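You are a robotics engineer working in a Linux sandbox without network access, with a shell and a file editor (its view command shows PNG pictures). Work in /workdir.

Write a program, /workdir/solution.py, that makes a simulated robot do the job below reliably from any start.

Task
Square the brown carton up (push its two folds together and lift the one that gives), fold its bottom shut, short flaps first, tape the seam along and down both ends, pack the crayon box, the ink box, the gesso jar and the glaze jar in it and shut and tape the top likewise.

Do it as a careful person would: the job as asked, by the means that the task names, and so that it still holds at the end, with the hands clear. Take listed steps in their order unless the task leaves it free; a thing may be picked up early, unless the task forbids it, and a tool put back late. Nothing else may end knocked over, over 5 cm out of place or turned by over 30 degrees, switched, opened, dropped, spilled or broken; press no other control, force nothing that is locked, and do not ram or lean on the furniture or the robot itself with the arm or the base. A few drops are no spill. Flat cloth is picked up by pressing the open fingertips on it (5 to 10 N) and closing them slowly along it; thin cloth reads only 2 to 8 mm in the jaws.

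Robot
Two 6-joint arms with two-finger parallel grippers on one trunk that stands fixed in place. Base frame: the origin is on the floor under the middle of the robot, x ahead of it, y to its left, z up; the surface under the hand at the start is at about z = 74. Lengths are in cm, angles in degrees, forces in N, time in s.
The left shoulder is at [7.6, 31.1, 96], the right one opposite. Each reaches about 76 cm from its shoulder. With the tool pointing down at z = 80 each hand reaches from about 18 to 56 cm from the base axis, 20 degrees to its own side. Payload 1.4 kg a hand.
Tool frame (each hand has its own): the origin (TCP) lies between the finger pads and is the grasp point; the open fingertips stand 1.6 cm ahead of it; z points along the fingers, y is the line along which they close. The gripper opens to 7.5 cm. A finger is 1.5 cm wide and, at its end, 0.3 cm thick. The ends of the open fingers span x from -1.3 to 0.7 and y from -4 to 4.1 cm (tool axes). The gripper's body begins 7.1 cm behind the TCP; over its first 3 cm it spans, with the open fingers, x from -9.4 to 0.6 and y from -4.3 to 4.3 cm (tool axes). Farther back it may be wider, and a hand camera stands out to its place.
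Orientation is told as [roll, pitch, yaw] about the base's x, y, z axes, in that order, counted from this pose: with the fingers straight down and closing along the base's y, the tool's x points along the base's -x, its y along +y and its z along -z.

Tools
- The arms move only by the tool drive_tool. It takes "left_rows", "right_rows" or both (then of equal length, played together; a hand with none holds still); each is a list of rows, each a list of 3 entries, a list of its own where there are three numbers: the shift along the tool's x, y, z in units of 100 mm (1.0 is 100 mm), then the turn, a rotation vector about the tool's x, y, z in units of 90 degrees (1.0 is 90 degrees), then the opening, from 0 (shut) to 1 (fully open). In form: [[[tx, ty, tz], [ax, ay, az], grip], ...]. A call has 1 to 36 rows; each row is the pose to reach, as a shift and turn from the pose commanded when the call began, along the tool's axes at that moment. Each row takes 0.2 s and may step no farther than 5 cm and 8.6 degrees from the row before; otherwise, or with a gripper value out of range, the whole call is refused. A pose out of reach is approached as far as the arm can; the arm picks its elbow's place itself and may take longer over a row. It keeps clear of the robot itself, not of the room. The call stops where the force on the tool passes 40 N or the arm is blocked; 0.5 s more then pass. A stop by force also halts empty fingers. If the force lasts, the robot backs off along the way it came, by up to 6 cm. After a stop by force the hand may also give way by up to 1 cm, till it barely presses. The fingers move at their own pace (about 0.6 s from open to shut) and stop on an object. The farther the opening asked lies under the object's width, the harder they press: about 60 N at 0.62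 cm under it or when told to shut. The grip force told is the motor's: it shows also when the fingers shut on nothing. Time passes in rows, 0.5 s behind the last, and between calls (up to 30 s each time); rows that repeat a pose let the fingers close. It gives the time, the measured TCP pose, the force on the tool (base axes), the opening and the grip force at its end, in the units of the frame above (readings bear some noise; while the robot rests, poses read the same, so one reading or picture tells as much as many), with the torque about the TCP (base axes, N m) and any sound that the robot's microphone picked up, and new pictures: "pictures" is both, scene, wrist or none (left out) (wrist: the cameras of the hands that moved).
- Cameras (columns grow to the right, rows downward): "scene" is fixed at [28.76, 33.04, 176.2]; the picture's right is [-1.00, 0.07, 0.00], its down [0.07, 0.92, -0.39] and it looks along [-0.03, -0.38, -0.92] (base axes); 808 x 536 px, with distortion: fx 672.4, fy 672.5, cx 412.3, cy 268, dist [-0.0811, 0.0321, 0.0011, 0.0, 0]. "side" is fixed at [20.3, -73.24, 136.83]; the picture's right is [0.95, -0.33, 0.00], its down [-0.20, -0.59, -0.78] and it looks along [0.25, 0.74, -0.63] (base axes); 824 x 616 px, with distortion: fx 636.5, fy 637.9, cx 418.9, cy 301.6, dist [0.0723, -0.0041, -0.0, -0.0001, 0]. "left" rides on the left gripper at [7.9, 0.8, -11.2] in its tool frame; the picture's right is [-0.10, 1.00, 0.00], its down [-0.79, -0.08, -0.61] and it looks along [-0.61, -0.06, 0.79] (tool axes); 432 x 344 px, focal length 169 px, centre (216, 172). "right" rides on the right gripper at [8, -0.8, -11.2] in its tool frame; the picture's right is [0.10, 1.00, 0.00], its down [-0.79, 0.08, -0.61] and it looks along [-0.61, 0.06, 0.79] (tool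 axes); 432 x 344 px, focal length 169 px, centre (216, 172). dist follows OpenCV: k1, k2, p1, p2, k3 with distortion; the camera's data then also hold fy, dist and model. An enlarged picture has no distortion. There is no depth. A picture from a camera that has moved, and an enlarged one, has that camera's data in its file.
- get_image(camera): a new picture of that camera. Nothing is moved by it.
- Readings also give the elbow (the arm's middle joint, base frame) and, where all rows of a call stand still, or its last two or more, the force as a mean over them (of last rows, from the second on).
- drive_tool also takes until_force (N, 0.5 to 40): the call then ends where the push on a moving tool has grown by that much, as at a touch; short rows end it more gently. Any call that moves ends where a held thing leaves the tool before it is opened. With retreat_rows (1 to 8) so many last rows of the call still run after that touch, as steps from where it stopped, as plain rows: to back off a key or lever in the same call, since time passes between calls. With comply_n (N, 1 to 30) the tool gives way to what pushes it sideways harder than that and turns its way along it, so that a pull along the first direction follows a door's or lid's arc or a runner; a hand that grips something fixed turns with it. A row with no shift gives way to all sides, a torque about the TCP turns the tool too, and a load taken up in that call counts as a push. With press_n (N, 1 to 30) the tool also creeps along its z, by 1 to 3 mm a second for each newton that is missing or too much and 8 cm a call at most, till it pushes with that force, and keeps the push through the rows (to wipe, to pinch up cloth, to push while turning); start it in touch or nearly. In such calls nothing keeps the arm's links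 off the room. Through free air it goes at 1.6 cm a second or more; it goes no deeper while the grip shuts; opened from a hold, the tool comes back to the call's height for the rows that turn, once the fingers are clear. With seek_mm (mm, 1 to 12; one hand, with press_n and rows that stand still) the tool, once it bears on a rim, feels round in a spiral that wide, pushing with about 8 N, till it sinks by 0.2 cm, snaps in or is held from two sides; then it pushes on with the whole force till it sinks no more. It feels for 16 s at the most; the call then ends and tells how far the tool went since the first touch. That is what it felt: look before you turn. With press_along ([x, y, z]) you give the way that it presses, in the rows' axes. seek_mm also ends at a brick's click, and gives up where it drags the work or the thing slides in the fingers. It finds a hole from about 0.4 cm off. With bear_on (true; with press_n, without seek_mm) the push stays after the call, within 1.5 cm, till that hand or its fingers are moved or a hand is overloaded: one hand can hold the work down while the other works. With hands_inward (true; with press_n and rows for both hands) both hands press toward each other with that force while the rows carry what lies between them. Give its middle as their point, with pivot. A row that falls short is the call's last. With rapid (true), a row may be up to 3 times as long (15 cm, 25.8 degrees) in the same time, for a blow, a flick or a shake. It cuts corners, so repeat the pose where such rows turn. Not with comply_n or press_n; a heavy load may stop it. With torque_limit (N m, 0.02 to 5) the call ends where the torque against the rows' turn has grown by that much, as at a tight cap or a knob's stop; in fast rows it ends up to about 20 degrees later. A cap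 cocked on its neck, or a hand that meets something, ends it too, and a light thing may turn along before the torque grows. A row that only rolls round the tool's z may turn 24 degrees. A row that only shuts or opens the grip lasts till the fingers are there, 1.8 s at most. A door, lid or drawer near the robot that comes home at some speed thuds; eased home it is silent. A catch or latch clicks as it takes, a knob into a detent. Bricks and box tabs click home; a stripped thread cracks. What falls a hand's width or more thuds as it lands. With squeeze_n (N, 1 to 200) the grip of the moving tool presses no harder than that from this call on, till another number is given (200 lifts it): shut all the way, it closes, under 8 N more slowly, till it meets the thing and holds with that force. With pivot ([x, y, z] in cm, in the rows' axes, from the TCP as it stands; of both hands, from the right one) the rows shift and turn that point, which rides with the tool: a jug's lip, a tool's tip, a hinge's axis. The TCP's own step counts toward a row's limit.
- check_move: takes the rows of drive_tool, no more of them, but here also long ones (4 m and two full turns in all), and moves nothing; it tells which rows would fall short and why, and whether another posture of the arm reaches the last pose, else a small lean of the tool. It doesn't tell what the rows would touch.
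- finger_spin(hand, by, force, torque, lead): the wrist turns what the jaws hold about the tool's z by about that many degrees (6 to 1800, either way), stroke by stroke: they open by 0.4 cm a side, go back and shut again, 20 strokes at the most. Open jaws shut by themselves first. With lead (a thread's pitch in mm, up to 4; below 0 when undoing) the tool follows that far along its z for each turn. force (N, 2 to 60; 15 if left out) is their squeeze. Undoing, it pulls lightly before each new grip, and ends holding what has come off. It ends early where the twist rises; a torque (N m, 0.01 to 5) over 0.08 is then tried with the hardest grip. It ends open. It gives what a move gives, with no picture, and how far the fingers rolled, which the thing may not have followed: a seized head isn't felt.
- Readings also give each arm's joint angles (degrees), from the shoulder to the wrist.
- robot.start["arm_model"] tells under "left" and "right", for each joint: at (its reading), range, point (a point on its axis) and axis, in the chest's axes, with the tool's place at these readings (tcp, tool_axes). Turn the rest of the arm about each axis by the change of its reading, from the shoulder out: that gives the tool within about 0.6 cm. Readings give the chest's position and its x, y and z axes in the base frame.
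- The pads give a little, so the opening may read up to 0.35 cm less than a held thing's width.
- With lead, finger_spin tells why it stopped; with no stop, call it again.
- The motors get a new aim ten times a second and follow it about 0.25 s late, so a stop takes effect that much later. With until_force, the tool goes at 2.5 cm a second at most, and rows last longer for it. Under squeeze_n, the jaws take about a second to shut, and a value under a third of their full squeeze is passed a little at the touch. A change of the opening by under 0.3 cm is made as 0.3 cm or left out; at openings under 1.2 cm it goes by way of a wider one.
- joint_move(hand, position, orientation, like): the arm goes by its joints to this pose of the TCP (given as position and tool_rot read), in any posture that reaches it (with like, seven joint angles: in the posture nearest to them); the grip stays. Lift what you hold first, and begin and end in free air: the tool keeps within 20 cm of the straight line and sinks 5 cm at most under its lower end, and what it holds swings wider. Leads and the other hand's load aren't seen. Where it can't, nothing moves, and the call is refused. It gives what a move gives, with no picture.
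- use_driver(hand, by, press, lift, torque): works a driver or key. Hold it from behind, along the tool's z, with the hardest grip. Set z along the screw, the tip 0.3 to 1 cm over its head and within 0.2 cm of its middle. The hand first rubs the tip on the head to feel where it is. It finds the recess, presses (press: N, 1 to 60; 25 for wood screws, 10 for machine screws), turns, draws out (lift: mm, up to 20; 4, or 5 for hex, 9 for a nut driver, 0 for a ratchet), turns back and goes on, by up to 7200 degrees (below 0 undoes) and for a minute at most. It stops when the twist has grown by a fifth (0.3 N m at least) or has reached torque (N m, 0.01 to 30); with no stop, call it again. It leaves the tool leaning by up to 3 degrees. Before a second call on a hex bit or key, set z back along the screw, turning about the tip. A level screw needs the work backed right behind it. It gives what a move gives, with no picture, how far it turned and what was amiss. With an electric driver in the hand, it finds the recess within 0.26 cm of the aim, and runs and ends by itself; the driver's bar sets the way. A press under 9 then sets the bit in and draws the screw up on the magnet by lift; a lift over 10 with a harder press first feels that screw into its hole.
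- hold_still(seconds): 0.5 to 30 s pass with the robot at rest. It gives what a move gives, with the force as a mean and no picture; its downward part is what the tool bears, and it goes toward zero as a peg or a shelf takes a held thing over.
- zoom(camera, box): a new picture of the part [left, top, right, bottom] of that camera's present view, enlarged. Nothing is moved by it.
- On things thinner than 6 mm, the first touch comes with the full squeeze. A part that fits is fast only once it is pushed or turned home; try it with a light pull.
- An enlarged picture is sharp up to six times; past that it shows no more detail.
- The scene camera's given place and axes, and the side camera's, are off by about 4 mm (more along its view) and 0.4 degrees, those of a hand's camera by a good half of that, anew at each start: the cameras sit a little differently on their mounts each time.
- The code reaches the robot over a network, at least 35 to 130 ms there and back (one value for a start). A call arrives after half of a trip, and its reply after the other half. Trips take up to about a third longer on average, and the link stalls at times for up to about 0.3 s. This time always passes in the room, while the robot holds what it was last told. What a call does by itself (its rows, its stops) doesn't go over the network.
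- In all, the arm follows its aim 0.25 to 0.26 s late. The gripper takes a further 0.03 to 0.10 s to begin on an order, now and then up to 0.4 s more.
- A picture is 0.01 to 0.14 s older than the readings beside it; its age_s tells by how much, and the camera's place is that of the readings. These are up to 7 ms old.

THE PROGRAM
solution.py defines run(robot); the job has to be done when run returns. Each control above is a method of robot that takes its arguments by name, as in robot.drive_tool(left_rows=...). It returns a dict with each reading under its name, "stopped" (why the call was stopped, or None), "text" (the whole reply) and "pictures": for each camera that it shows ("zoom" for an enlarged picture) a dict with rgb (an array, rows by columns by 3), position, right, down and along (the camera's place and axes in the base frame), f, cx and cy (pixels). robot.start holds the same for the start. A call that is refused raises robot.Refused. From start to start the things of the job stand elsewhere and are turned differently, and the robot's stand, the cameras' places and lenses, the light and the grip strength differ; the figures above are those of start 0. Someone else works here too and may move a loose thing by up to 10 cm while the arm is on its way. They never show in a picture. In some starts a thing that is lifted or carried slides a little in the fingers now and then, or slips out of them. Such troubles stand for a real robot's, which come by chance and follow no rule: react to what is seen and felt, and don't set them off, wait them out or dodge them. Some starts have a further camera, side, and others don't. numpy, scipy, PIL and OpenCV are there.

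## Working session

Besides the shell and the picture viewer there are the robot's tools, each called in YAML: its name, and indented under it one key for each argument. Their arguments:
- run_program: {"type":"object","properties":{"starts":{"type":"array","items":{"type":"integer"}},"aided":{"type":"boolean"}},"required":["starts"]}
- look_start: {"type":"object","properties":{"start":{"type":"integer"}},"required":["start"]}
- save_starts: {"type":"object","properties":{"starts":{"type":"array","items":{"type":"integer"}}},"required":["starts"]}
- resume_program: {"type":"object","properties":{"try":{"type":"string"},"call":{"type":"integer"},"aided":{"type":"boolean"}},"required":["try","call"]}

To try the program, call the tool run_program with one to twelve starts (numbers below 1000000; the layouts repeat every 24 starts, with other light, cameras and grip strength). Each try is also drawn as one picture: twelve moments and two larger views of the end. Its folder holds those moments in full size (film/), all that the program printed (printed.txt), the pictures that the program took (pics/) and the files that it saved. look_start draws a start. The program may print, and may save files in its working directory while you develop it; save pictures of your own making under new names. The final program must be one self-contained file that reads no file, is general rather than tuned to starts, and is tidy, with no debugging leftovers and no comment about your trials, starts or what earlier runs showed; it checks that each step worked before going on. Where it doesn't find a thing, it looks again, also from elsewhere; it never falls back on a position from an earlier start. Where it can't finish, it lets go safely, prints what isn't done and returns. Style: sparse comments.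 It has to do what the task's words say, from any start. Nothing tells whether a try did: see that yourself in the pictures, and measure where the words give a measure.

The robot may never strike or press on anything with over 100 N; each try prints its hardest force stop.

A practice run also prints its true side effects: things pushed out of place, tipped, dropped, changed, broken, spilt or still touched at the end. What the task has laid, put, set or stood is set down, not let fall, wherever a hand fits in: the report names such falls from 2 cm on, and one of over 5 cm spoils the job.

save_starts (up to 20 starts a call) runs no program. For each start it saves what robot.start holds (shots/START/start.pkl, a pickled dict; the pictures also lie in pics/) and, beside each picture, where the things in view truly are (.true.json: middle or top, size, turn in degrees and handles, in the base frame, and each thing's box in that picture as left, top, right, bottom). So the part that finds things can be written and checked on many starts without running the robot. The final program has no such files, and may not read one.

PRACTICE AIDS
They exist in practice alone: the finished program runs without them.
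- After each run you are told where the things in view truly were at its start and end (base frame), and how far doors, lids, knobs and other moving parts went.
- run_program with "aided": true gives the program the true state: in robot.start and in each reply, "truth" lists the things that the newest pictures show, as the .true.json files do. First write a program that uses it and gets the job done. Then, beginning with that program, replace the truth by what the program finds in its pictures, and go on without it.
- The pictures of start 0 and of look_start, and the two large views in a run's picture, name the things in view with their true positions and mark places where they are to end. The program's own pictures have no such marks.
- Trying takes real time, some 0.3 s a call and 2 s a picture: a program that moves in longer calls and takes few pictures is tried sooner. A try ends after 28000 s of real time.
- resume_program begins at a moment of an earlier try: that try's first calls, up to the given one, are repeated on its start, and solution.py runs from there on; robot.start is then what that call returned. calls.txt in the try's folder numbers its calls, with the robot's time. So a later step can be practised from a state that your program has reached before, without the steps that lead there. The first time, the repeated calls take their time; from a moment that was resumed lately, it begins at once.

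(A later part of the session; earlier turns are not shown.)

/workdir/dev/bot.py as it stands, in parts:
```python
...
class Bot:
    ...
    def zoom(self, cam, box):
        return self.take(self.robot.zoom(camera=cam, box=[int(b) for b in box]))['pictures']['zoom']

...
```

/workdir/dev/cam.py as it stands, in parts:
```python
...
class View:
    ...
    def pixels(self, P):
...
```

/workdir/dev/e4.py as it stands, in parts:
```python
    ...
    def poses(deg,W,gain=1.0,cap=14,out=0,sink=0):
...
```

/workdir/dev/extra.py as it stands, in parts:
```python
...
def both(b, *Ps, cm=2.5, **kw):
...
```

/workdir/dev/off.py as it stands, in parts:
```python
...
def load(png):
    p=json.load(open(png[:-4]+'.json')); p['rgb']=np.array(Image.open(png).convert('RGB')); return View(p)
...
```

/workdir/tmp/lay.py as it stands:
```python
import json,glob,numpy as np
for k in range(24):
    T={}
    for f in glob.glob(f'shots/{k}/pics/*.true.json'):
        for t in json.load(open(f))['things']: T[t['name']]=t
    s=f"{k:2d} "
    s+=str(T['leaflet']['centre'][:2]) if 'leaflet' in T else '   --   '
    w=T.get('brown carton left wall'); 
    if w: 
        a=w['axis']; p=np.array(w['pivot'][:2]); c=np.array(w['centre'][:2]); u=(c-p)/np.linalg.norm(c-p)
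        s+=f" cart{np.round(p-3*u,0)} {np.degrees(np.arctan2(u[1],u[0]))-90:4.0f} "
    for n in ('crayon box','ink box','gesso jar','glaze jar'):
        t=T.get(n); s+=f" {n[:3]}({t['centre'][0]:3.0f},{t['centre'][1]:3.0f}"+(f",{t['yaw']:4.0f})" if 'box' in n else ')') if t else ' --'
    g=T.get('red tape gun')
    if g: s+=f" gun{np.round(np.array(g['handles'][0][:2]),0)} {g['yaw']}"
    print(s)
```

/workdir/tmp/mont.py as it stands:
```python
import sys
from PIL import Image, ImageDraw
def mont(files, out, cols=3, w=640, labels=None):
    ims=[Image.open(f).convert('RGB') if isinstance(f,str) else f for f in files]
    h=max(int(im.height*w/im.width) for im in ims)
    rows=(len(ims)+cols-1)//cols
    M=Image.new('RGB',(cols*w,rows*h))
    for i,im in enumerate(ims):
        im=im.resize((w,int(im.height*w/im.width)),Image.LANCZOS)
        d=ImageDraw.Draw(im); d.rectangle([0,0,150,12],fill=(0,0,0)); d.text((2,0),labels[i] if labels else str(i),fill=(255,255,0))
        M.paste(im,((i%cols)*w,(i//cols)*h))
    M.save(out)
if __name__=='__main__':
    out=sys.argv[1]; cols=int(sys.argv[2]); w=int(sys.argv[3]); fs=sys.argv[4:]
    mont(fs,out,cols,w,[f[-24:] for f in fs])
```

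View /workdir/tmp/m.png

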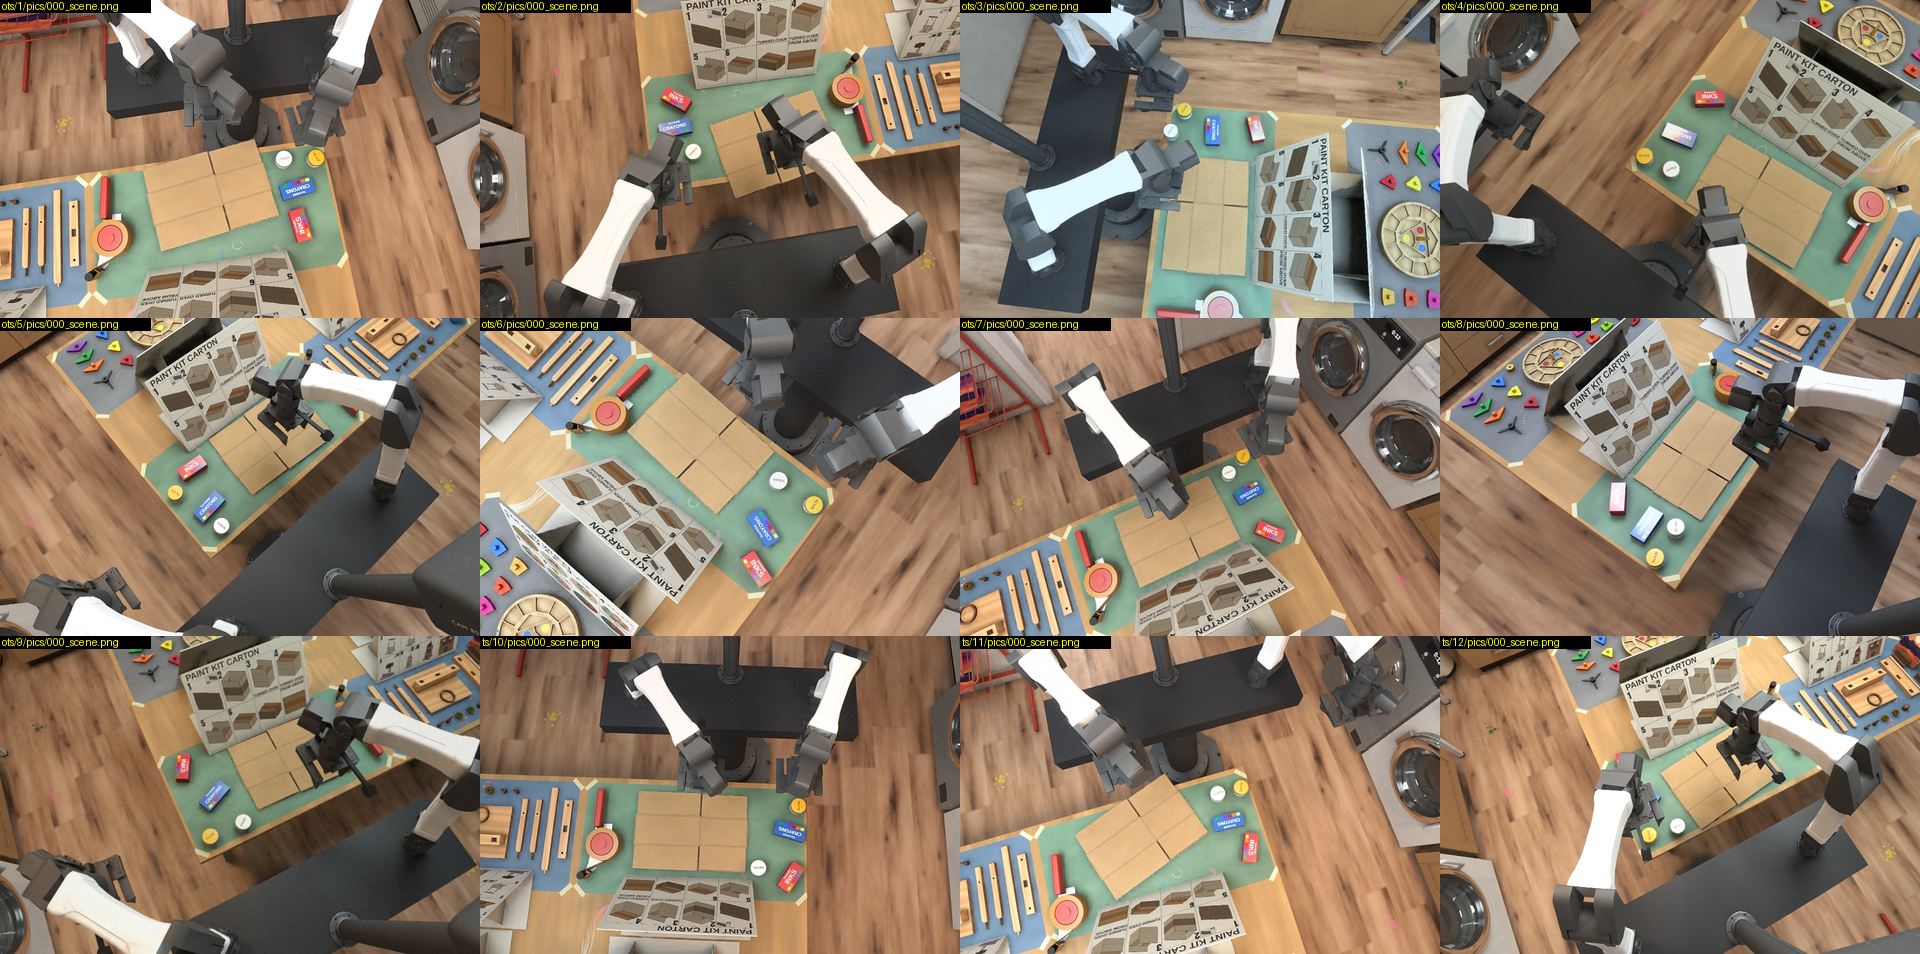

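```bash
cd /workdir && python3 tmp/mont.py tmp/m1.png 3 640 runs/019_start15/pics/031_scene.png runs/021_start15/pics/036_scene.png runs/021_start15/pics/046_scene.png runs/021_start15/pics/058_scene.png runs/023_start15/pics/107_scene.png runs/027_start15/pics/119_scene.png runs/027_start15/pics/130_scene.png runs/035_start15/pics/136_scene.png runs/041_start15/pics/198_scene.png; python3 tmp/lay.py
```

```text
 0    --    cart[ 35. -17.]  -10  cra( 39, 13, -56) ink( 49, 13, -81) ges( 28, 10) gla( 28, 17)
 1    --    cart[ 44. -16.]    8  cra( 47, 11, -83) ink( 58, 10,-174) ges( 37,  8) gla( 38, 18)
 2    --    cart[ 46. -19.]   10  cra( 56, 13, -86) ink( 66, 11,-129) ges( 47,  8) gla( 41, 17)
 3 [74.1, -11.5] cart[ 49. -12.]    0  cra( 48, 18, -87) ink( 64, 19, -74) ges( 34, 16) gla( 38, 24) gun[ 42. -43.] 0.0
 4    --    cart[ 52. -12.]    3  cra( 54, 19, -78) ink( 70, 18, -54) ges( 43, 15) gla( 42, 24)
 5 [68.4, -16.4] cart[ 44. -21.]   -4  cra( 39, 12, -84) ink( 53,  8, -96) ges( 31, 13) gla( 50, 18) gun[ 36. -51.] -1.0
 6    --    cart[ 45. -15.]   -4  cra( 54, 16,-109) ink( 64, 21,  71) ges( 40, 11) gla( 40, 23)
 7    --    cart[ 44. -22.]    0  cra( 44,  8, -87) ink( 59,  7,  42) ges( 34,  4) gla( 31, 12)
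 8    --    cart[ 54. -26.]    0  cra( 54,  2, -87) ink( 66,  1, -54) ges( 46, -1) gla( 45, 10)
 9    --    cart[ 51. -16.]   -2  cra( 49, 14, -65) ink( 63, 20, 153) ges( 36, 10) gla( 37, 21) gun[ 42. -44.] 2.0
10    --    cart[ 49. -12.]    0  cra( 48, 22,-105) ink( 63, 22, 147) ges( 61, 11) gla( 40, 24)
11    --    cart[ 45. -23.]   20  cra( 49,  6, -94) ink( 60, 11, -24) ges( 39,  6) gla( 39, 14)
12 [69.1, -21.5] cart[ 42. -22.]    7  cra( 43,  8, -59) ink( 61,  9, -15) ges( 31,  2) gla( 33, 12)
13    --    cart[ 44. -16.]    0  cra( 46, 10,-130) ink( 58, 14,  30) ges( 28, 10) gla( 33, 18)
14    --    cart[ 47. -10.]    1  cra( 54, 19,  -1) ink( 67, 16, -75) ges( 42, 15) gla( 42, 22)
15 [69.1, -11.5] cart[ 44. -12.]    0  cra( 44, 18, -87) ink( 56, 25, -10) ges( 31, 11) gla( 34, 22)
16    --    cart[ 46. -10.]  -16  cra( 56, 18, -96) ink( 65, 21, -77) ges( 47, 20) gla( 37, 21)
17    --    cart[ 49. -16.]    0  cra( 48, 12, -87) ink( 39,  7, -11) ges( 35, 18) gla( 65, 15)
18    --    cart[ 50. -13.]   17  cra( 53, 20, -89) ink( 63, 20, 157) ges( 42, 12) gla( 44, 22)
19    --    cart[ 45. -26.]   21  cra( 41,  8,-151) ink( 60, -1,-171) ges( 41, -0) gla( 54,  6)
20    --    cart[ 39. -11.]    3  cra( 45, 20, -86) ink( 62, 16, -19) ges( 36, 14) gla( 37, 22)
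21    --    cart[ 51. -25.]    9  cra( 56, 10, -92) ink( 67, 10,  35) ges( 46,  1) gla( 44, 11)
22    --    cart[ 49. -12.]    6  cra( 65, 19,  84) ink( 55, 16,  59) ges( 43, 13) gla( 45, 24)
23    --    cart[ 50. -22.]   -2  cra( 51,  8,  63) ink( 66,  7,  16) ges( 37,  6) gla( 38, 13)
```

View /workdir/tmp/m1.png

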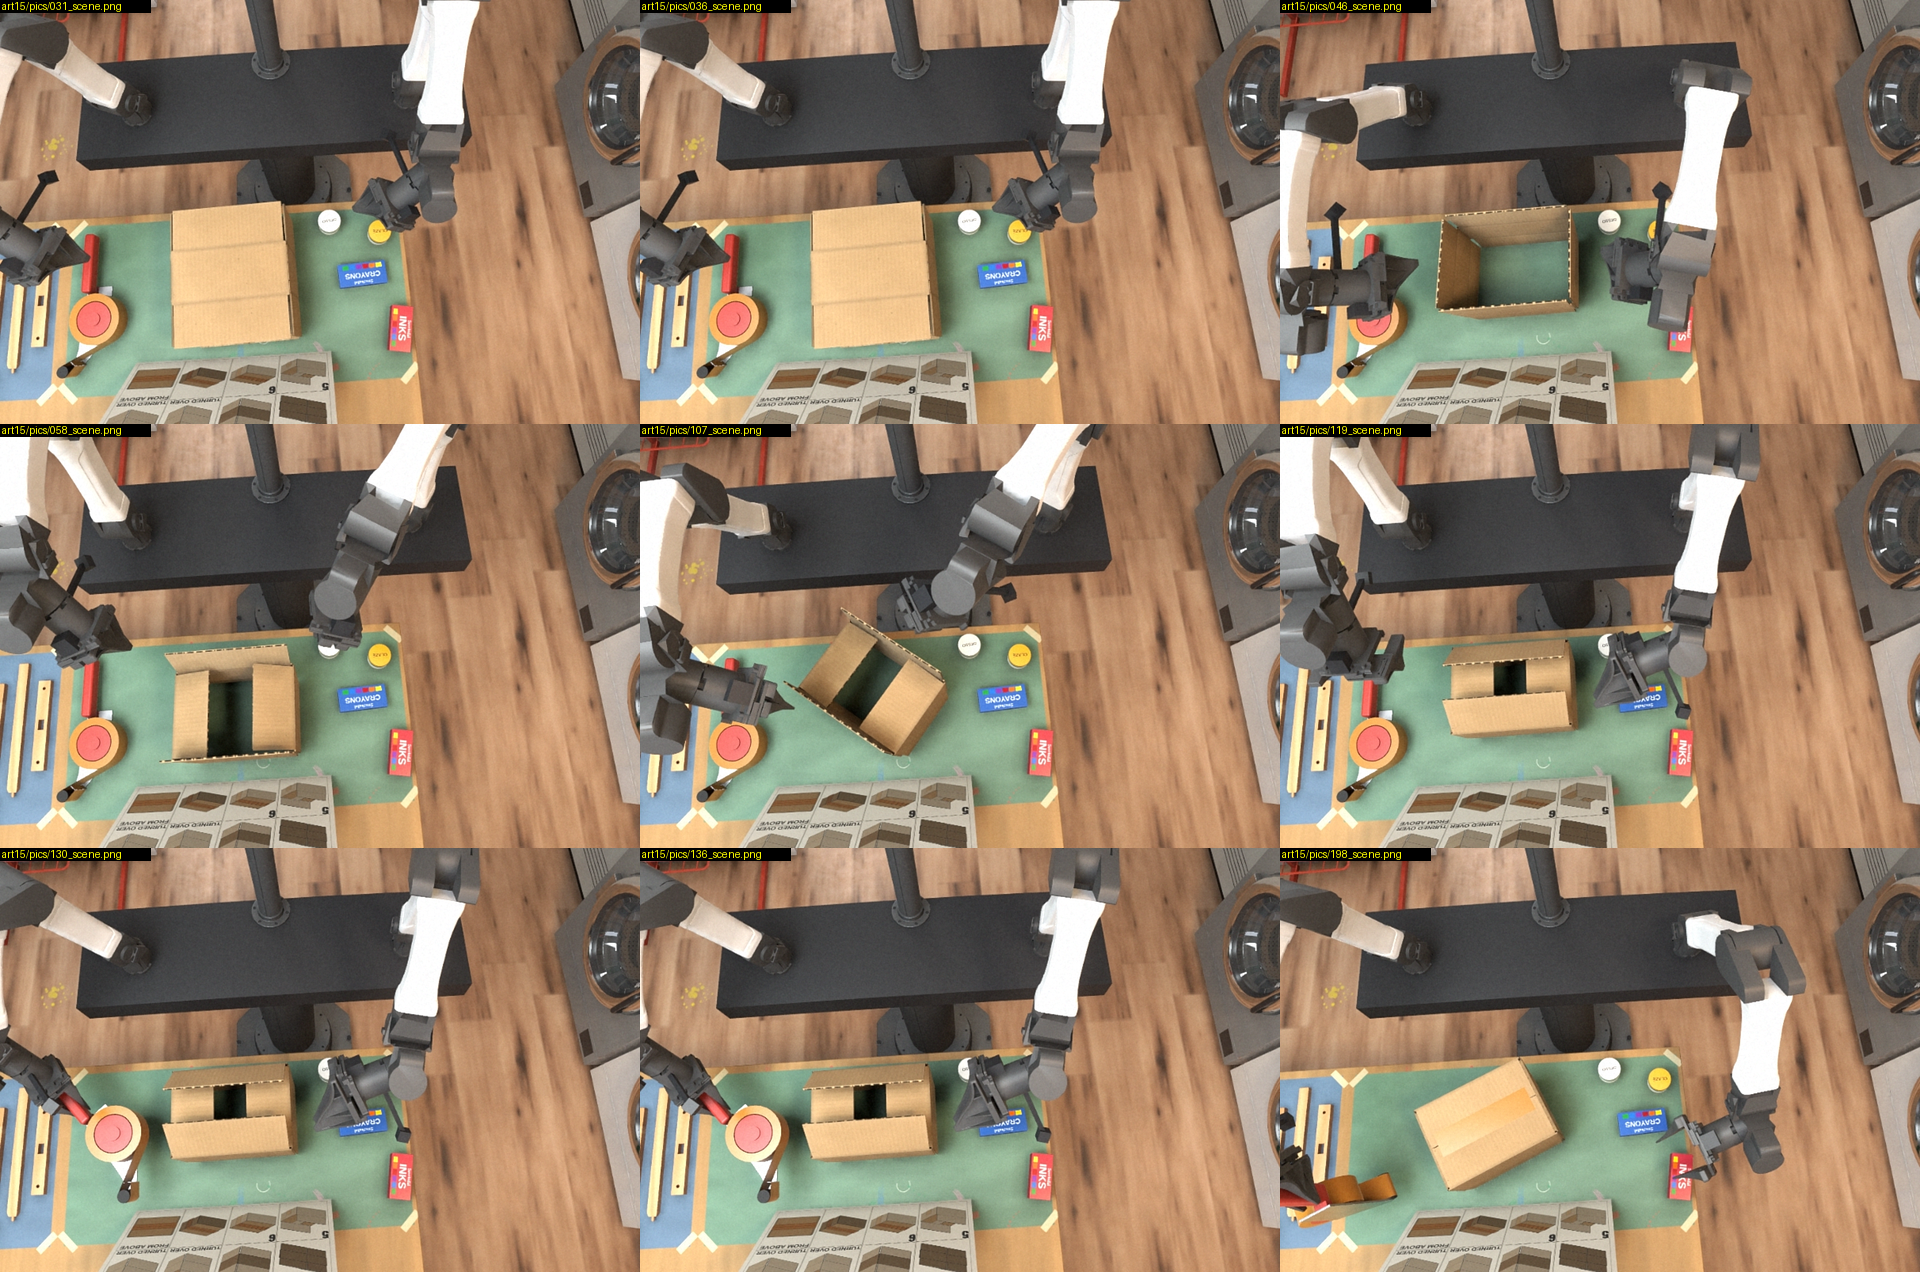

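```bash
cd /workdir && df -h . | tail -1 && du -sh runs && mkdir -p src && cat > src/a_geometry.py <<'EOF'
"""Squares up a carton, tapes its bottom, packs the paint kit in it and tapes the top.

Lengths are in cm, angles in degrees, forces in N. Poses are 4 x 4 matrices in the base frame,
as the cameras see it once arms and cameras have been calibrated against each other.
"""
from itertools import product

import cv2
import numpy as np
from scipy import ndimage
from scipy.spatial.transform import Rotation

EX, EY, EZ = np.eye(3)
DOWN = np.diag([-1.0, 1.0, -1.0])
SIGN = {'left': 1.0, 'right': -1.0}
OTHER = {'left': 'right', 'right': 'left'}


class Trouble(Exception):
    """A step did not go as planned."""


# ---------------------------------------------------------------- geometry

def norm(v):
    return np.linalg.norm(v, axis=-1)


def unit(v):
    return np.asarray(v, float) / norm(v)[..., None]


def sin(a):
    return np.sin(np.radians(a))


def cos(a):
    return np.cos(np.radians(a))


def bearing(v):
    return np.degrees(np.arctan2(v[1], v[0]))


def wrap(a, period=360.0):
    return (a + period / 2) % period - period / 2


def rot(axis, angle=1.0):
    return cv2.Rodrigues(np.asarray(axis, float) * np.radians(angle))[0]


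def rotvec(R):
    return np.degrees(Rotation.from_matrix(R).as_rotvec())


def pose(p=(0, 0, 0), R=np.eye(3)):
    T = np.eye(4)
    T[:3, :3], T[:3, 3] = R, p
    return T


def level(p, yaw=0.0):
    return pose(p, rot(EZ, yaw))


def nudge(x):
    return pose(x[:3], rot(x[3:]))


def inv(T):
    return pose(-T[:3, :3].T @ T[:3, 3], T[:3, :3].T)


def at(T, p):
    return np.asarray(p, float) @ T[:3, :3].T + T[:3, 3]


def moved(T, shift):
    return pose(T[:3, 3] + shift, T[:3, :3])


def apart(A, B):
    """The distance and the turn between two poses."""
    trace = np.trace(A[:3, :3].T @ B[:3, :3])
    return norm(A[:3, 3] - B[:3, 3]), np.degrees(np.arccos(np.clip((trace - 1) / 2, -1, 1)))


def blend(A, B, s):
    return pose(A[:3, 3] * (1 - s) + B[:3, 3] * s, A[:3, :3] @ rot(rotvec(A[:3, :3].T @ B[:3, :3]), s))


def axes(z, x):
    z = unit(z)
    x = unit(x - z * np.dot(x, z))
    return np.column_stack([x, np.cross(z, x), z])


def tool(p, yaw=0.0, pitch=0.0, roll=0.0, twist=0.0, point=(0, 0, 0)):
    """The tool with its `point` at p; from straight down, pitch points it ahead and roll to the left."""
    R = rot(EZ, yaw) @ rot(EY, -pitch) @ rot(EX, roll) @ DOWN @ rot(EZ, twist)
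    return pose(p - R @ point, R)


def carried(T, balls):
    return np.column_stack([at(T, balls[:, :3]), balls[:, 3]])


def beads(a, b, radius, count):
    return np.column_stack([np.linspace(a, b, count), np.full(count, radius)])


def ball_gap(A, B):
    return (norm(A[:, None, :3] - B[None, :, :3]) - A[:, None, 3] - B[None, :, 3]).min()


class Block:
    """A box to keep clear of."""

    def __init__(self, T, low, high):
        self.back, self.low, self.high = inv(T), np.array(low, float), np.array(high, float)

    def gap(self, balls):
        P = at(self.back, balls[:, :3])
        out = np.maximum(self.low - P, P - self.high)
        return (norm(np.maximum(out, 0)) + np.minimum(out.max(1), 0) - balls[:, 3]).min()


# ---------------------------------------------------------------- arms

FINGER = np.array([(0, 0.15, 1.1, 0.55), (-0.6, 0.4, -0.6, 1.0), (-0.8, 0.7, -2.6, 1.3), (-3.0, 0.7, -2.8, 1.2),
                   (-1.0, 1.2, -5.2, 1.6), (-5.0, 1.0, -4.8, 1.5), (-8.2, 1.2, -6.2, 1.7)])
PALM = np.array([(x, y, -8.2, 2.0) for x in (-7.6, -4.4, -1.2) for y in (-2.6, 2.6)]
                + [(-4.4, 0, -12, 3.2), (-4.4, 0, -16.6, 3.8), (8.5, 0, -12, 2.4), (5, 0, -13.2, 1.2), (1.5, 0, -14, 1.2)])
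SPAN = 7.5
TIP = np.array([0, 0, 1.6])


def hand_balls(grip):
    finger = FINGER + [0, grip * SPAN / 2, 0, 0]
    return np.vstack([finger, finger * [1, -1, 1, 1], PALM])


class Arm:
    """Kinematics, softness and calibration of one arm. Joints: turn, shoulder, elbow, pitch, swing, roll."""
    UPPER, FORE, BEND, WRIST, HAND, OFFSET = 26.4, 25.22, 13.76, 7.39, 16.64, 4.39
    LOW = np.array([-148.0, -88, 24, -88, 2, -118])
    HIGH = np.array([173.0, 118, 175, 88, 178, 118])
    # Degrees per N m: what the motors give, and what gives behind them without showing in the readings.
    GIVE = np.degrees(1 / np.array([350, 350, 350, 13.5, 13.5, 10]))
    FLEX = np.array([0, 0.04, 0.04, 0.25, 0.75, 1.0])

    def __init__(self, side):
        self.sign = -SIGN[side]
        self.base = np.array([6.0, 30.0 * SIGN[side], 96.0])
        self.calibrate(np.zeros(18))

    def calibrate(self, x):
        self.offsets, self.mount = x[:6], nudge(x[6:12])
        self.stand = pose(self.base) @ nudge(x[12:]) @ pose(-self.base)

    def links(self, q):
        """A point on each joint's axis, those axes and the tool, for an ideal arm."""
        s, turned = self.sign, rot(EZ, self.sign * q[0])
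        pitched = turned @ rot(EY, q[1] + q[2] + q[3])
        shoulder = self.base + 2.0 * turned[:, 0]
        elbow = shoulder + self.UPPER * turned @ rot(EY, q[1])[:, 2]
        wrist = elbow + self.FORE * turned @ rot(EY, q[1] + q[2] - self.BEND)[:, 2]
        swing = wrist + self.WRIST * pitched[:, 2]
        R = pitched @ rot(EX, s * (q[4] - 90)) @ rot(EZ, s * q[5])
        return (np.array([self.base, shoulder, elbow, wrist, swing, swing]),
                np.array([s * EZ, *[turned[:, 1]] * 3, s * pitched[:, 0], s * R[:, 2]]),
                pose(swing + R @ [self.OFFSET, 0, self.HAND], R))

    def ideal_joints(self, T):
        s, R = self.sign, T[:3, :3]
        v = T[:3, 3] - R @ [self.OFFSET, 0, self.HAND] - self.base
        M = rot(EZ, -bearing(v)) @ R
        pitch = 110 + wrap(bearing([M[2, 2], M[0, 2]]) - 110)
        out, up = norm(v[:2]) - 2.0 - self.WRIST * sin(pitch), v[2] - self.WRIST * cos(pitch)
        stretch = (out ** 2 + up ** 2 - self.UPPER ** 2 - self.FORE ** 2) / (2 * self.UPPER * self.FORE)
        knee = np.degrees(np.arccos(np.clip(stretch, -1, 1)))
        shoulder = bearing([up, out]) - bearing([self.UPPER + self.FORE * cos(knee), self.FORE * sin(knee)])
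        elbow = knee + self.BEND - 100 * max(stretch - 1, 0)
        swing = 90 - s * np.degrees(np.arcsin(np.clip(M[1, 2], -1, 1)))
        return np.array([s * bearing(v), shoulder, elbow, pitch - shoulder - elbow, swing, s * bearing([M[1, 1], M[1, 0]])])

    def joints(self, T):
        return self.ideal_joints(inv(self.stand) @ T)

    def place(self, q):
        return self.stand @ self.links(q)[2]

    def sag(self, q):
        P, A, T = self.links(q)
        masses = [(1.0, (P[1] + P[2]) / 2, 2), (1.0, (P[2] + P[3]) / 2, 3), (0.5, P[4], 4), (0.9, at(T, [-3, 0, -10]), 6)]
        lever = sum(kg * (p - P) * (np.arange(6) < above)[:, None] for kg, p, above in masses)
        return self.FLEX * 0.0981 * (A[:, 1] * lever[:, 0] - A[:, 0] * lever[:, 1])

    def to_readings(self, T):
        q = self.joints(T)
        return self.links(q - self.offsets - self.sag(q))[2]

    def from_readings(self, T, command=None):
        q = self.ideal_joints(T)
        strain = 0 if command is None else (q - self.ideal_joints(command)) * self.FLEX / self.GIVE
        return self.place(q + self.offsets + self.sag(q + self.offsets) + strain)

    def pushing(self, T, *loads):
        """The aim under which the tool stands at T while it exerts each (force, point of the tool)."""
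        q = self.joints(T)
        P, A, U = self.links(q)
        torque = sum((A * np.cross(at(U, point) - P, force)).sum(1) for force, point in loads) / 100
        return self.place(q + (self.GIVE + self.FLEX) * torque)

    def margin(self, q):
        return min(np.minimum(a - self.LOW, self.HIGH - a).min() for a in (q, q - self.offsets))

    def balls(self, q, grip=0.0, load=None):
        """Hand, load, forearm and, as the last five, the upper arm."""
        P, _, T = self.links(q)
        hand = hand_balls(grip) if load is None else np.vstack([hand_balls(grip), load])
        return carried(self.stand, np.vstack([carried(T, hand), beads(P[4], P[3], 4.2, 3), beads(P[3], P[2], 4.2, 6)[1:],
                                              beads(P[2], P[1], 4.8, 6)[1:]]))


EOF
cat > src/c_rig.py <<'EOF'
# ---------------------------------------------------------------- moving and looking

TRUNK = [Block(np.eye(4), [-15, -42, 0], [13, 42, 92]), Block(np.eye(4), [-9, -6, 0], [3, 6, 200])]
PARK = {'left': tool([22, 58, 100], 40, 20), 'right': tool([22, -55, 100], -40, 20)}


class Rig:
    """The robot, spoken to in calibrated poses."""

    def __init__(self, robot):
        self.robot, self.now = robot, robot.start
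        self.arm = {side: Arm(side) for side in SIGN}
        self.sent = {side: self.reading(side) for side in SIGN}
        self.grip = {side: min(1.0, self.width(side) / SPAN) for side in SIGN}
        self.load = {side: None for side in SIGN}
        self.adrift = set()
        self.scene_fix = np.eye(4)
        self.heard = ''

    def reading(self, side):
        R = Rotation.from_euler('xyz', self.now[side + '_tool_rot'], degrees=True).as_matrix()
        return pose(self.now[side + '_position'], R @ DOWN)

    def tcp(self, side):
        return self.arm[side].from_readings(self.reading(side), self.sent[side])

    def aim(self, side):
        return self.arm[side].from_readings(self.sent[side])

    def width(self, side):
        return self.now[side + '_grip_width']

    def balls(self, side):
        arm = self.arm[side]
        return arm.balls(arm.joints(self.tcp(side)), min(1.0, self.width(side) / SPAN), self.load[side])

    def play(self, paths, **options):
        """Sends each hand through its poses, one to a row."""
        count = max(map(len, paths.values()))
        paths = {side: [self.arm[side].to_readings(T) for T in path + path[-1:] * (count - len(path))]
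                 for side, path in paths.items()}
        self.heard = ''
        for first in range(0, count, 36):
            rows = {}
            for side, path in paths.items():
                steps = [inv(self.sent[side]) @ T for T in path[first:first + 36]]
                rows[side + '_rows'] = [[(D[:3, 3] / 10).tolist(), (rotvec(D[:3, :3]) / 90).tolist(), float(self.grip[side])]
                                        for D in steps]
            try:
                self.now = self.robot.drive_tool(pictures='none', **rows, **options)
            except self.robot.Refused as refusal:
                raise Trouble(f'a move was refused: {refusal}')
            self.heard += str(self.now.get('heard') or '')
            if self.now['stopped'] or 'out of reach' in self.now['text']:
                self.sent = {side: self.reading(side) for side in SIGN}
                self.adrift = set(SIGN)
                raise Trouble(f'a move was cut short: {self.now["stopped"] or "out of reach"}')
            self.sent.update({side: path[first:first + 36][-1] for side, path in paths.items()})

    def glide(self, *stations, cm=2.5, deg=6.0, rest=0, **options):
        """Straight moves through the stations, each a pose for one hand or both."""
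        paths = {side: [self.aim(side)] for side in stations[0]}
        for station in stations:
            last = {side: path[-1] for side, path in paths.items()}
            for side, T in station.items():
                if self.arm[side].margin(self.arm[side].joints(T)) < 0:
                    raise Trouble(f'a pose is out of reach of the {side} arm')
            spans = np.array([apart(last[side], T) for side, T in station.items()])
            count = max(1, int(np.ceil((spans / [cm, deg]).max())))
            for side, T in station.items():
                paths[side] += [blend(last[side], T, (i + 1) / count) for i in range(count)]
        self.play({side: path[1:] + path[-1:] * rest for side, path in paths.items()}, **options)

    def jaws(self, side, grip, **options):
        self.grip[side] = grip
        self.play({side: [self.aim(side)] * 2}, **options)
        return self.width(side)

    def wait(self, seconds):
        self.now = self.robot.hold_still(seconds=seconds)

    def clearance(self, side, q, blocks, other=None, grip=None, load=None):
        balls = self.arm[side].balls(q, self.grip[side] if grip is None else grip, self.load[side] if load is None else load)
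        gaps = [block.gap(balls) for block in blocks] + [block.gap(balls[:-5]) - 1 for block in TRUNK]
        return min(gaps + ([] if other is None else [ball_gap(balls, other) - 1.5]))

    def route(self, side, start, goal, blocks):
        """Postures that lead round the blocks and the other arm."""
        arm, other = self.arm[side], self.balls(OTHER[side])
        room = lambda q: self.clearance(side, q, blocks, other)
        ends = [(q, room(q)) for q in (start, goal)]
        need = lambda q: min([3.0] + [gap - 0.3 + 0.06 * norm(q - end) for end, gap in ends])

        def free(a, b):
            shares = np.linspace(0, 1, int(abs(b - a).max() / 2.5) + 2)[1:]
            return all(room(q) >= need(q) for q in a + np.outer(shares, b - a))

        if free(start, goal):
            return [start, goal]
        random, trees = np.random.default_rng(0), ([[start]], [[goal]])
        for attempt in range(1500):
            tree, far = trees[attempt % 2], trees[1 - attempt % 2]
            q = start + (goal - start) * random.random() + random.normal(size=6) * min(45, 10 + attempt / 4)
            branch = min(tree, key=lambda b: norm(b[-1] - q))
            q = branch[-1] + (q - branch[-1]) * min(1, 40 / norm(q - branch[-1]))
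            if arm.margin(q) > 5 and free(branch[-1], q):
                tree.append(branch + [q])
                link = min(far, key=lambda b: norm(b[-1] - q))
                if free(q, link[-1]):
                    way = (tree[-1] + link[::-1])[::1 if attempt % 2 == 0 else -1]
                    short, i = way[:1], 0
                    while i < len(way) - 1:
                        i = next(j for j in range(len(way) - 1, i, -1) if j == i + 1 or free(way[i], way[j]))
                        short.append(way[i])
                    return short
        raise Trouble(f'the {side} arm finds no free way')

    def travel(self, side, T, blocks, cm=3.8, deg=7.5):
        arm = self.arm[side]
        if arm.margin(arm.joints(T)) < 0:
            raise Trouble(f'a pose is out of reach of the {side} arm')
        way = self.route(side, arm.joints(self.aim(side)), arm.joints(T), blocks)
        path = [self.aim(side)]
        for a, b in zip(way, way[1:]):
            probe = [arm.place(q) for q in np.linspace(a, b, 11)]
            count = int(10 * (np.array([apart(A, B) for A, B in zip(probe, probe[1:])]) / [cm, deg]).max()) + 1
            path += [arm.place(q) for q in np.linspace(a, b, count + 1)[1:]]
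        self.play({side: path[1:] + path[-1:]})
        if side in self.adrift:
            self.anchor(side)

    def anchor(self, side):
        """After a stop the pose that the arm was last told is unknown; an absolute move sets it anew."""
        T = self.sent[side]
        angles = Rotation.from_matrix(T[:3, :3] @ DOWN).as_euler('xyz', degrees=True)
        try:
            self.now = self.robot.joint_move(hand=side, position=T[:3, 3].tolist(), orientation=angles.tolist(),
                                             like=list(self.now[side + '_joint angles']))
            self.adrift.discard(side)
        except self.robot.Refused:
            pass

    def view(self, camera, target=None, radius=None):
        """A picture, enlarged to that radius about the target if one is given."""
        if target is None:
            self.now = self.robot.get_image(camera=camera)
            picture = self.now['pictures'][camera]
        else:
            whole = self.placed(camera, self.robot.start['pictures'][camera], self.start_reading(camera))
            size = np.array(whole.rgb.shape[1::-1])
            half = np.minimum(radius * whole.scale(target) * size / size[1], size / 2)
            middle = np.clip(whole.pixels(target), half, size - half)
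            picture = self.robot.zoom(camera=camera, box=np.r_[middle - half, middle + half].astype(int).tolist())['pictures']['zoom']
        return self.placed(camera, picture)

EOF
python3 - <<'EOF'
import json,pickle
for f in ('runs/041_start15/pics/201_right.json','runs/041_start15/pics/202_zoom.json','runs/040_start15/pics/194_scene.json','runs/040_start15/pics/195_zoom.json'): print(open('/workdir/'+f).read().replace('\n','').replace('  ',''))
L=pickle.load(open('/workdir/runs/041_start15/log.pkl','rb'))
for e in L[-3:]: print(list(e.keys())); print(e['text'][:900])
import glob
for f in sorted(glob.glob('/workdir/runs/0*/log.pkl')):
    for e in pickle.load(open(f,'rb')):
        if e.get('stopped') : print(f[14:25], e['stopped'][:200])
EOF
```

```text
/dev/vda        252G  2.2G   79G   3% /
608M	runs
{"position": [48.25, -47.68, 105.15], "right": [-0.9397, -0.3403, 0.0331], "down": [-0.3252, 0.9194, 0.2215], "along": [-0.1058, 0.1973, -0.9746], "f": 169.3, "cx": 216.0, "cy": 172.0, "age_s": 0.092}
{"position": [48.25, -47.68, 105.15], "right": [-0.9398, -0.3402, 0.0329], "down": [-0.3251, 0.9194, 0.2215], "along": [-0.1056, 0.1974, -0.9746], "f": 562.7, "cx": 468.6, "cy": -227.6, "age_s": 0.075}
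{"position": [57.44, 8.32, 178.01], "right": [0.0703, 0.9975, 0.0], "down": [0.9603, -0.0677, -0.2708], "along": [-0.2701, 0.019, -0.9626], "f": 591.1, "cx": 412.3, "cy": 268.0, "fy": 591.2, "dist": [-0.0811, 0.0321, 0.0011, 0.0, 0], "model": "radial", "age_s": 0.082}
{"position": [57.44, 8.32, 178.01], "right": [0.0703, 0.9975, 0.0], "down": [0.9603, -0.0677, -0.2708], "along": [-0.2701, 0.019, -0.9626], "f": 1686.1, "cx": 850.9, "cy": 40.9, "age_s": 0.065}
['stopped', 'text', 'time', 'left_position', 'left_tool_rot', 'left_contact_force', 'left_torque', 'left_grip_width', 'left_grasp_force', 'left_joint angles', 'left_elbow', 'right_position', 'right_tool_rot', 'right_contact_force', 'right_torque', 'right_grip_width', 'right_grasp_force', 'right_joint angles', 'right_elbow', "left joints allow a turn about the tool's z of", 'chest position', 'chest axes', 'truth', 'tag', 'grip', 'mem', 'cmd']
time: 344.9
left_position: [33.11, 15.21, 89.93]
left_tool_rot: [0.1, -30.3, -65.1]
left_contact_force: [1.5, -0.7, 0.3]
left_torque: [-0.05, 0.04, -0.03]
left_grip_width: 7.44
left_grasp_force: 0.0
left_joint angles: [23.0, -2.5, 0.0, 127.3, 31.7, 70.3, -38.0]
left_elbow: [6.81, 29.7, 122.4]
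right_position: [46.92, -45.33, 91.45]
right_tool_rot: [-0.5, 25.0, 104.7]
right_contact_force: [0.9, -0.3, 0.3]
right_torque: [0.05, -0.02, 0.0]
right_grip_width: 0.0
right_grasp_force: 45.3
right_joint angles: [-7.1, 24.8, 0.0, 97.6, 47.4, 112.9, -113.9]
right_elbow: [19.0, -31.57, 120.0]
left joints allow a turn about the tool's z of: [80.0, -170.0]
chest position: [-0.01, 0.01, 96.0]
chest axes: [[1.0, 0.0, 0.0], [0.0, 1.0, 0.0], [0.0, 0.0, 1.0]]
['stopped', 'text', 'taken', 'truth', 'tag', 'grip', 'mem', 'cmd']
taken
['stopped', 'text', '3.66 times; it has an f, cx and cy of its own', 'truth', 'tag', 'grip', 'mem', 'cmd']
3.66 times; it has an f, cx and cy of its own
006_start15 stopped in row 8 (left hand): the force on the tool changed by as much as was asked; the commanded pose now lies on the row's line, as far along as the tool got
006_start15 stopped in row 9 (right hand): the force on the tool changed by as much as was asked; the commanded pose now lies on the row's line, as far along as the tool got
008_start15 stopped in row 6 (right hand): the arm was blocked (hand on something outside); the commanded pose is now the measured one
012_start15 stopped in row 1 (right hand): the held thing left the tool; the commanded pose is now the measured one
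014_start15 stopped in row 6 (left hand): the force on the tool changed by as much as was asked; the commanded pose now lies on the row's line, as far along as the tool got
014_start15 stopped in row 7 (right hand): the force on the tool changed by as much as was asked; the commanded pose now lies on the row's line, as far along as the tool got
016_start15 stopped in row 6 (left hand): the force on the tool changed by as much as was asked; the commanded pose now lies on the row's line, as far along as the tool got
016_start15 stopped in row 5 (left hand): the force on the tool changed by as much as was asked; the commanded pose now lies on the row's line, as far along as the tool got
016_start15 stopped in row 6 (right hand): the force on the tool changed by as much as was asked; the commanded pose now lies on the row's line, as far along as the tool got
016_start15 stopped in row 7 (right hand): the force on the tool changed by as much as was asked; the commanded pose now lies on the row's line, as far along as the tool got
017_start15 stopped in row 6 (left hand): the force on the tool changed by as much as was asked; the commanded pose now lies on the row's line, as far along as the tool got
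017_start15 stopped in row 5 (right hand): the force on the tool changed by as much as was asked; the commanded pose now lies on the row's line, as far along as the tool got
018_start15 stopped in row 5 (left hand): the force on the tool passed its limit at 40 N (the readings are from after the stop); the commanded pose is now the measured one
024_start15 stopped in row 8 (right hand): the force on the tool passed its limit at 40 N (the readings are from after the stop); the commanded pose is now the measured one
041_start15 stopped in row 4 (right hand): the held thing left the tool; the commanded pose is now the measured one
```

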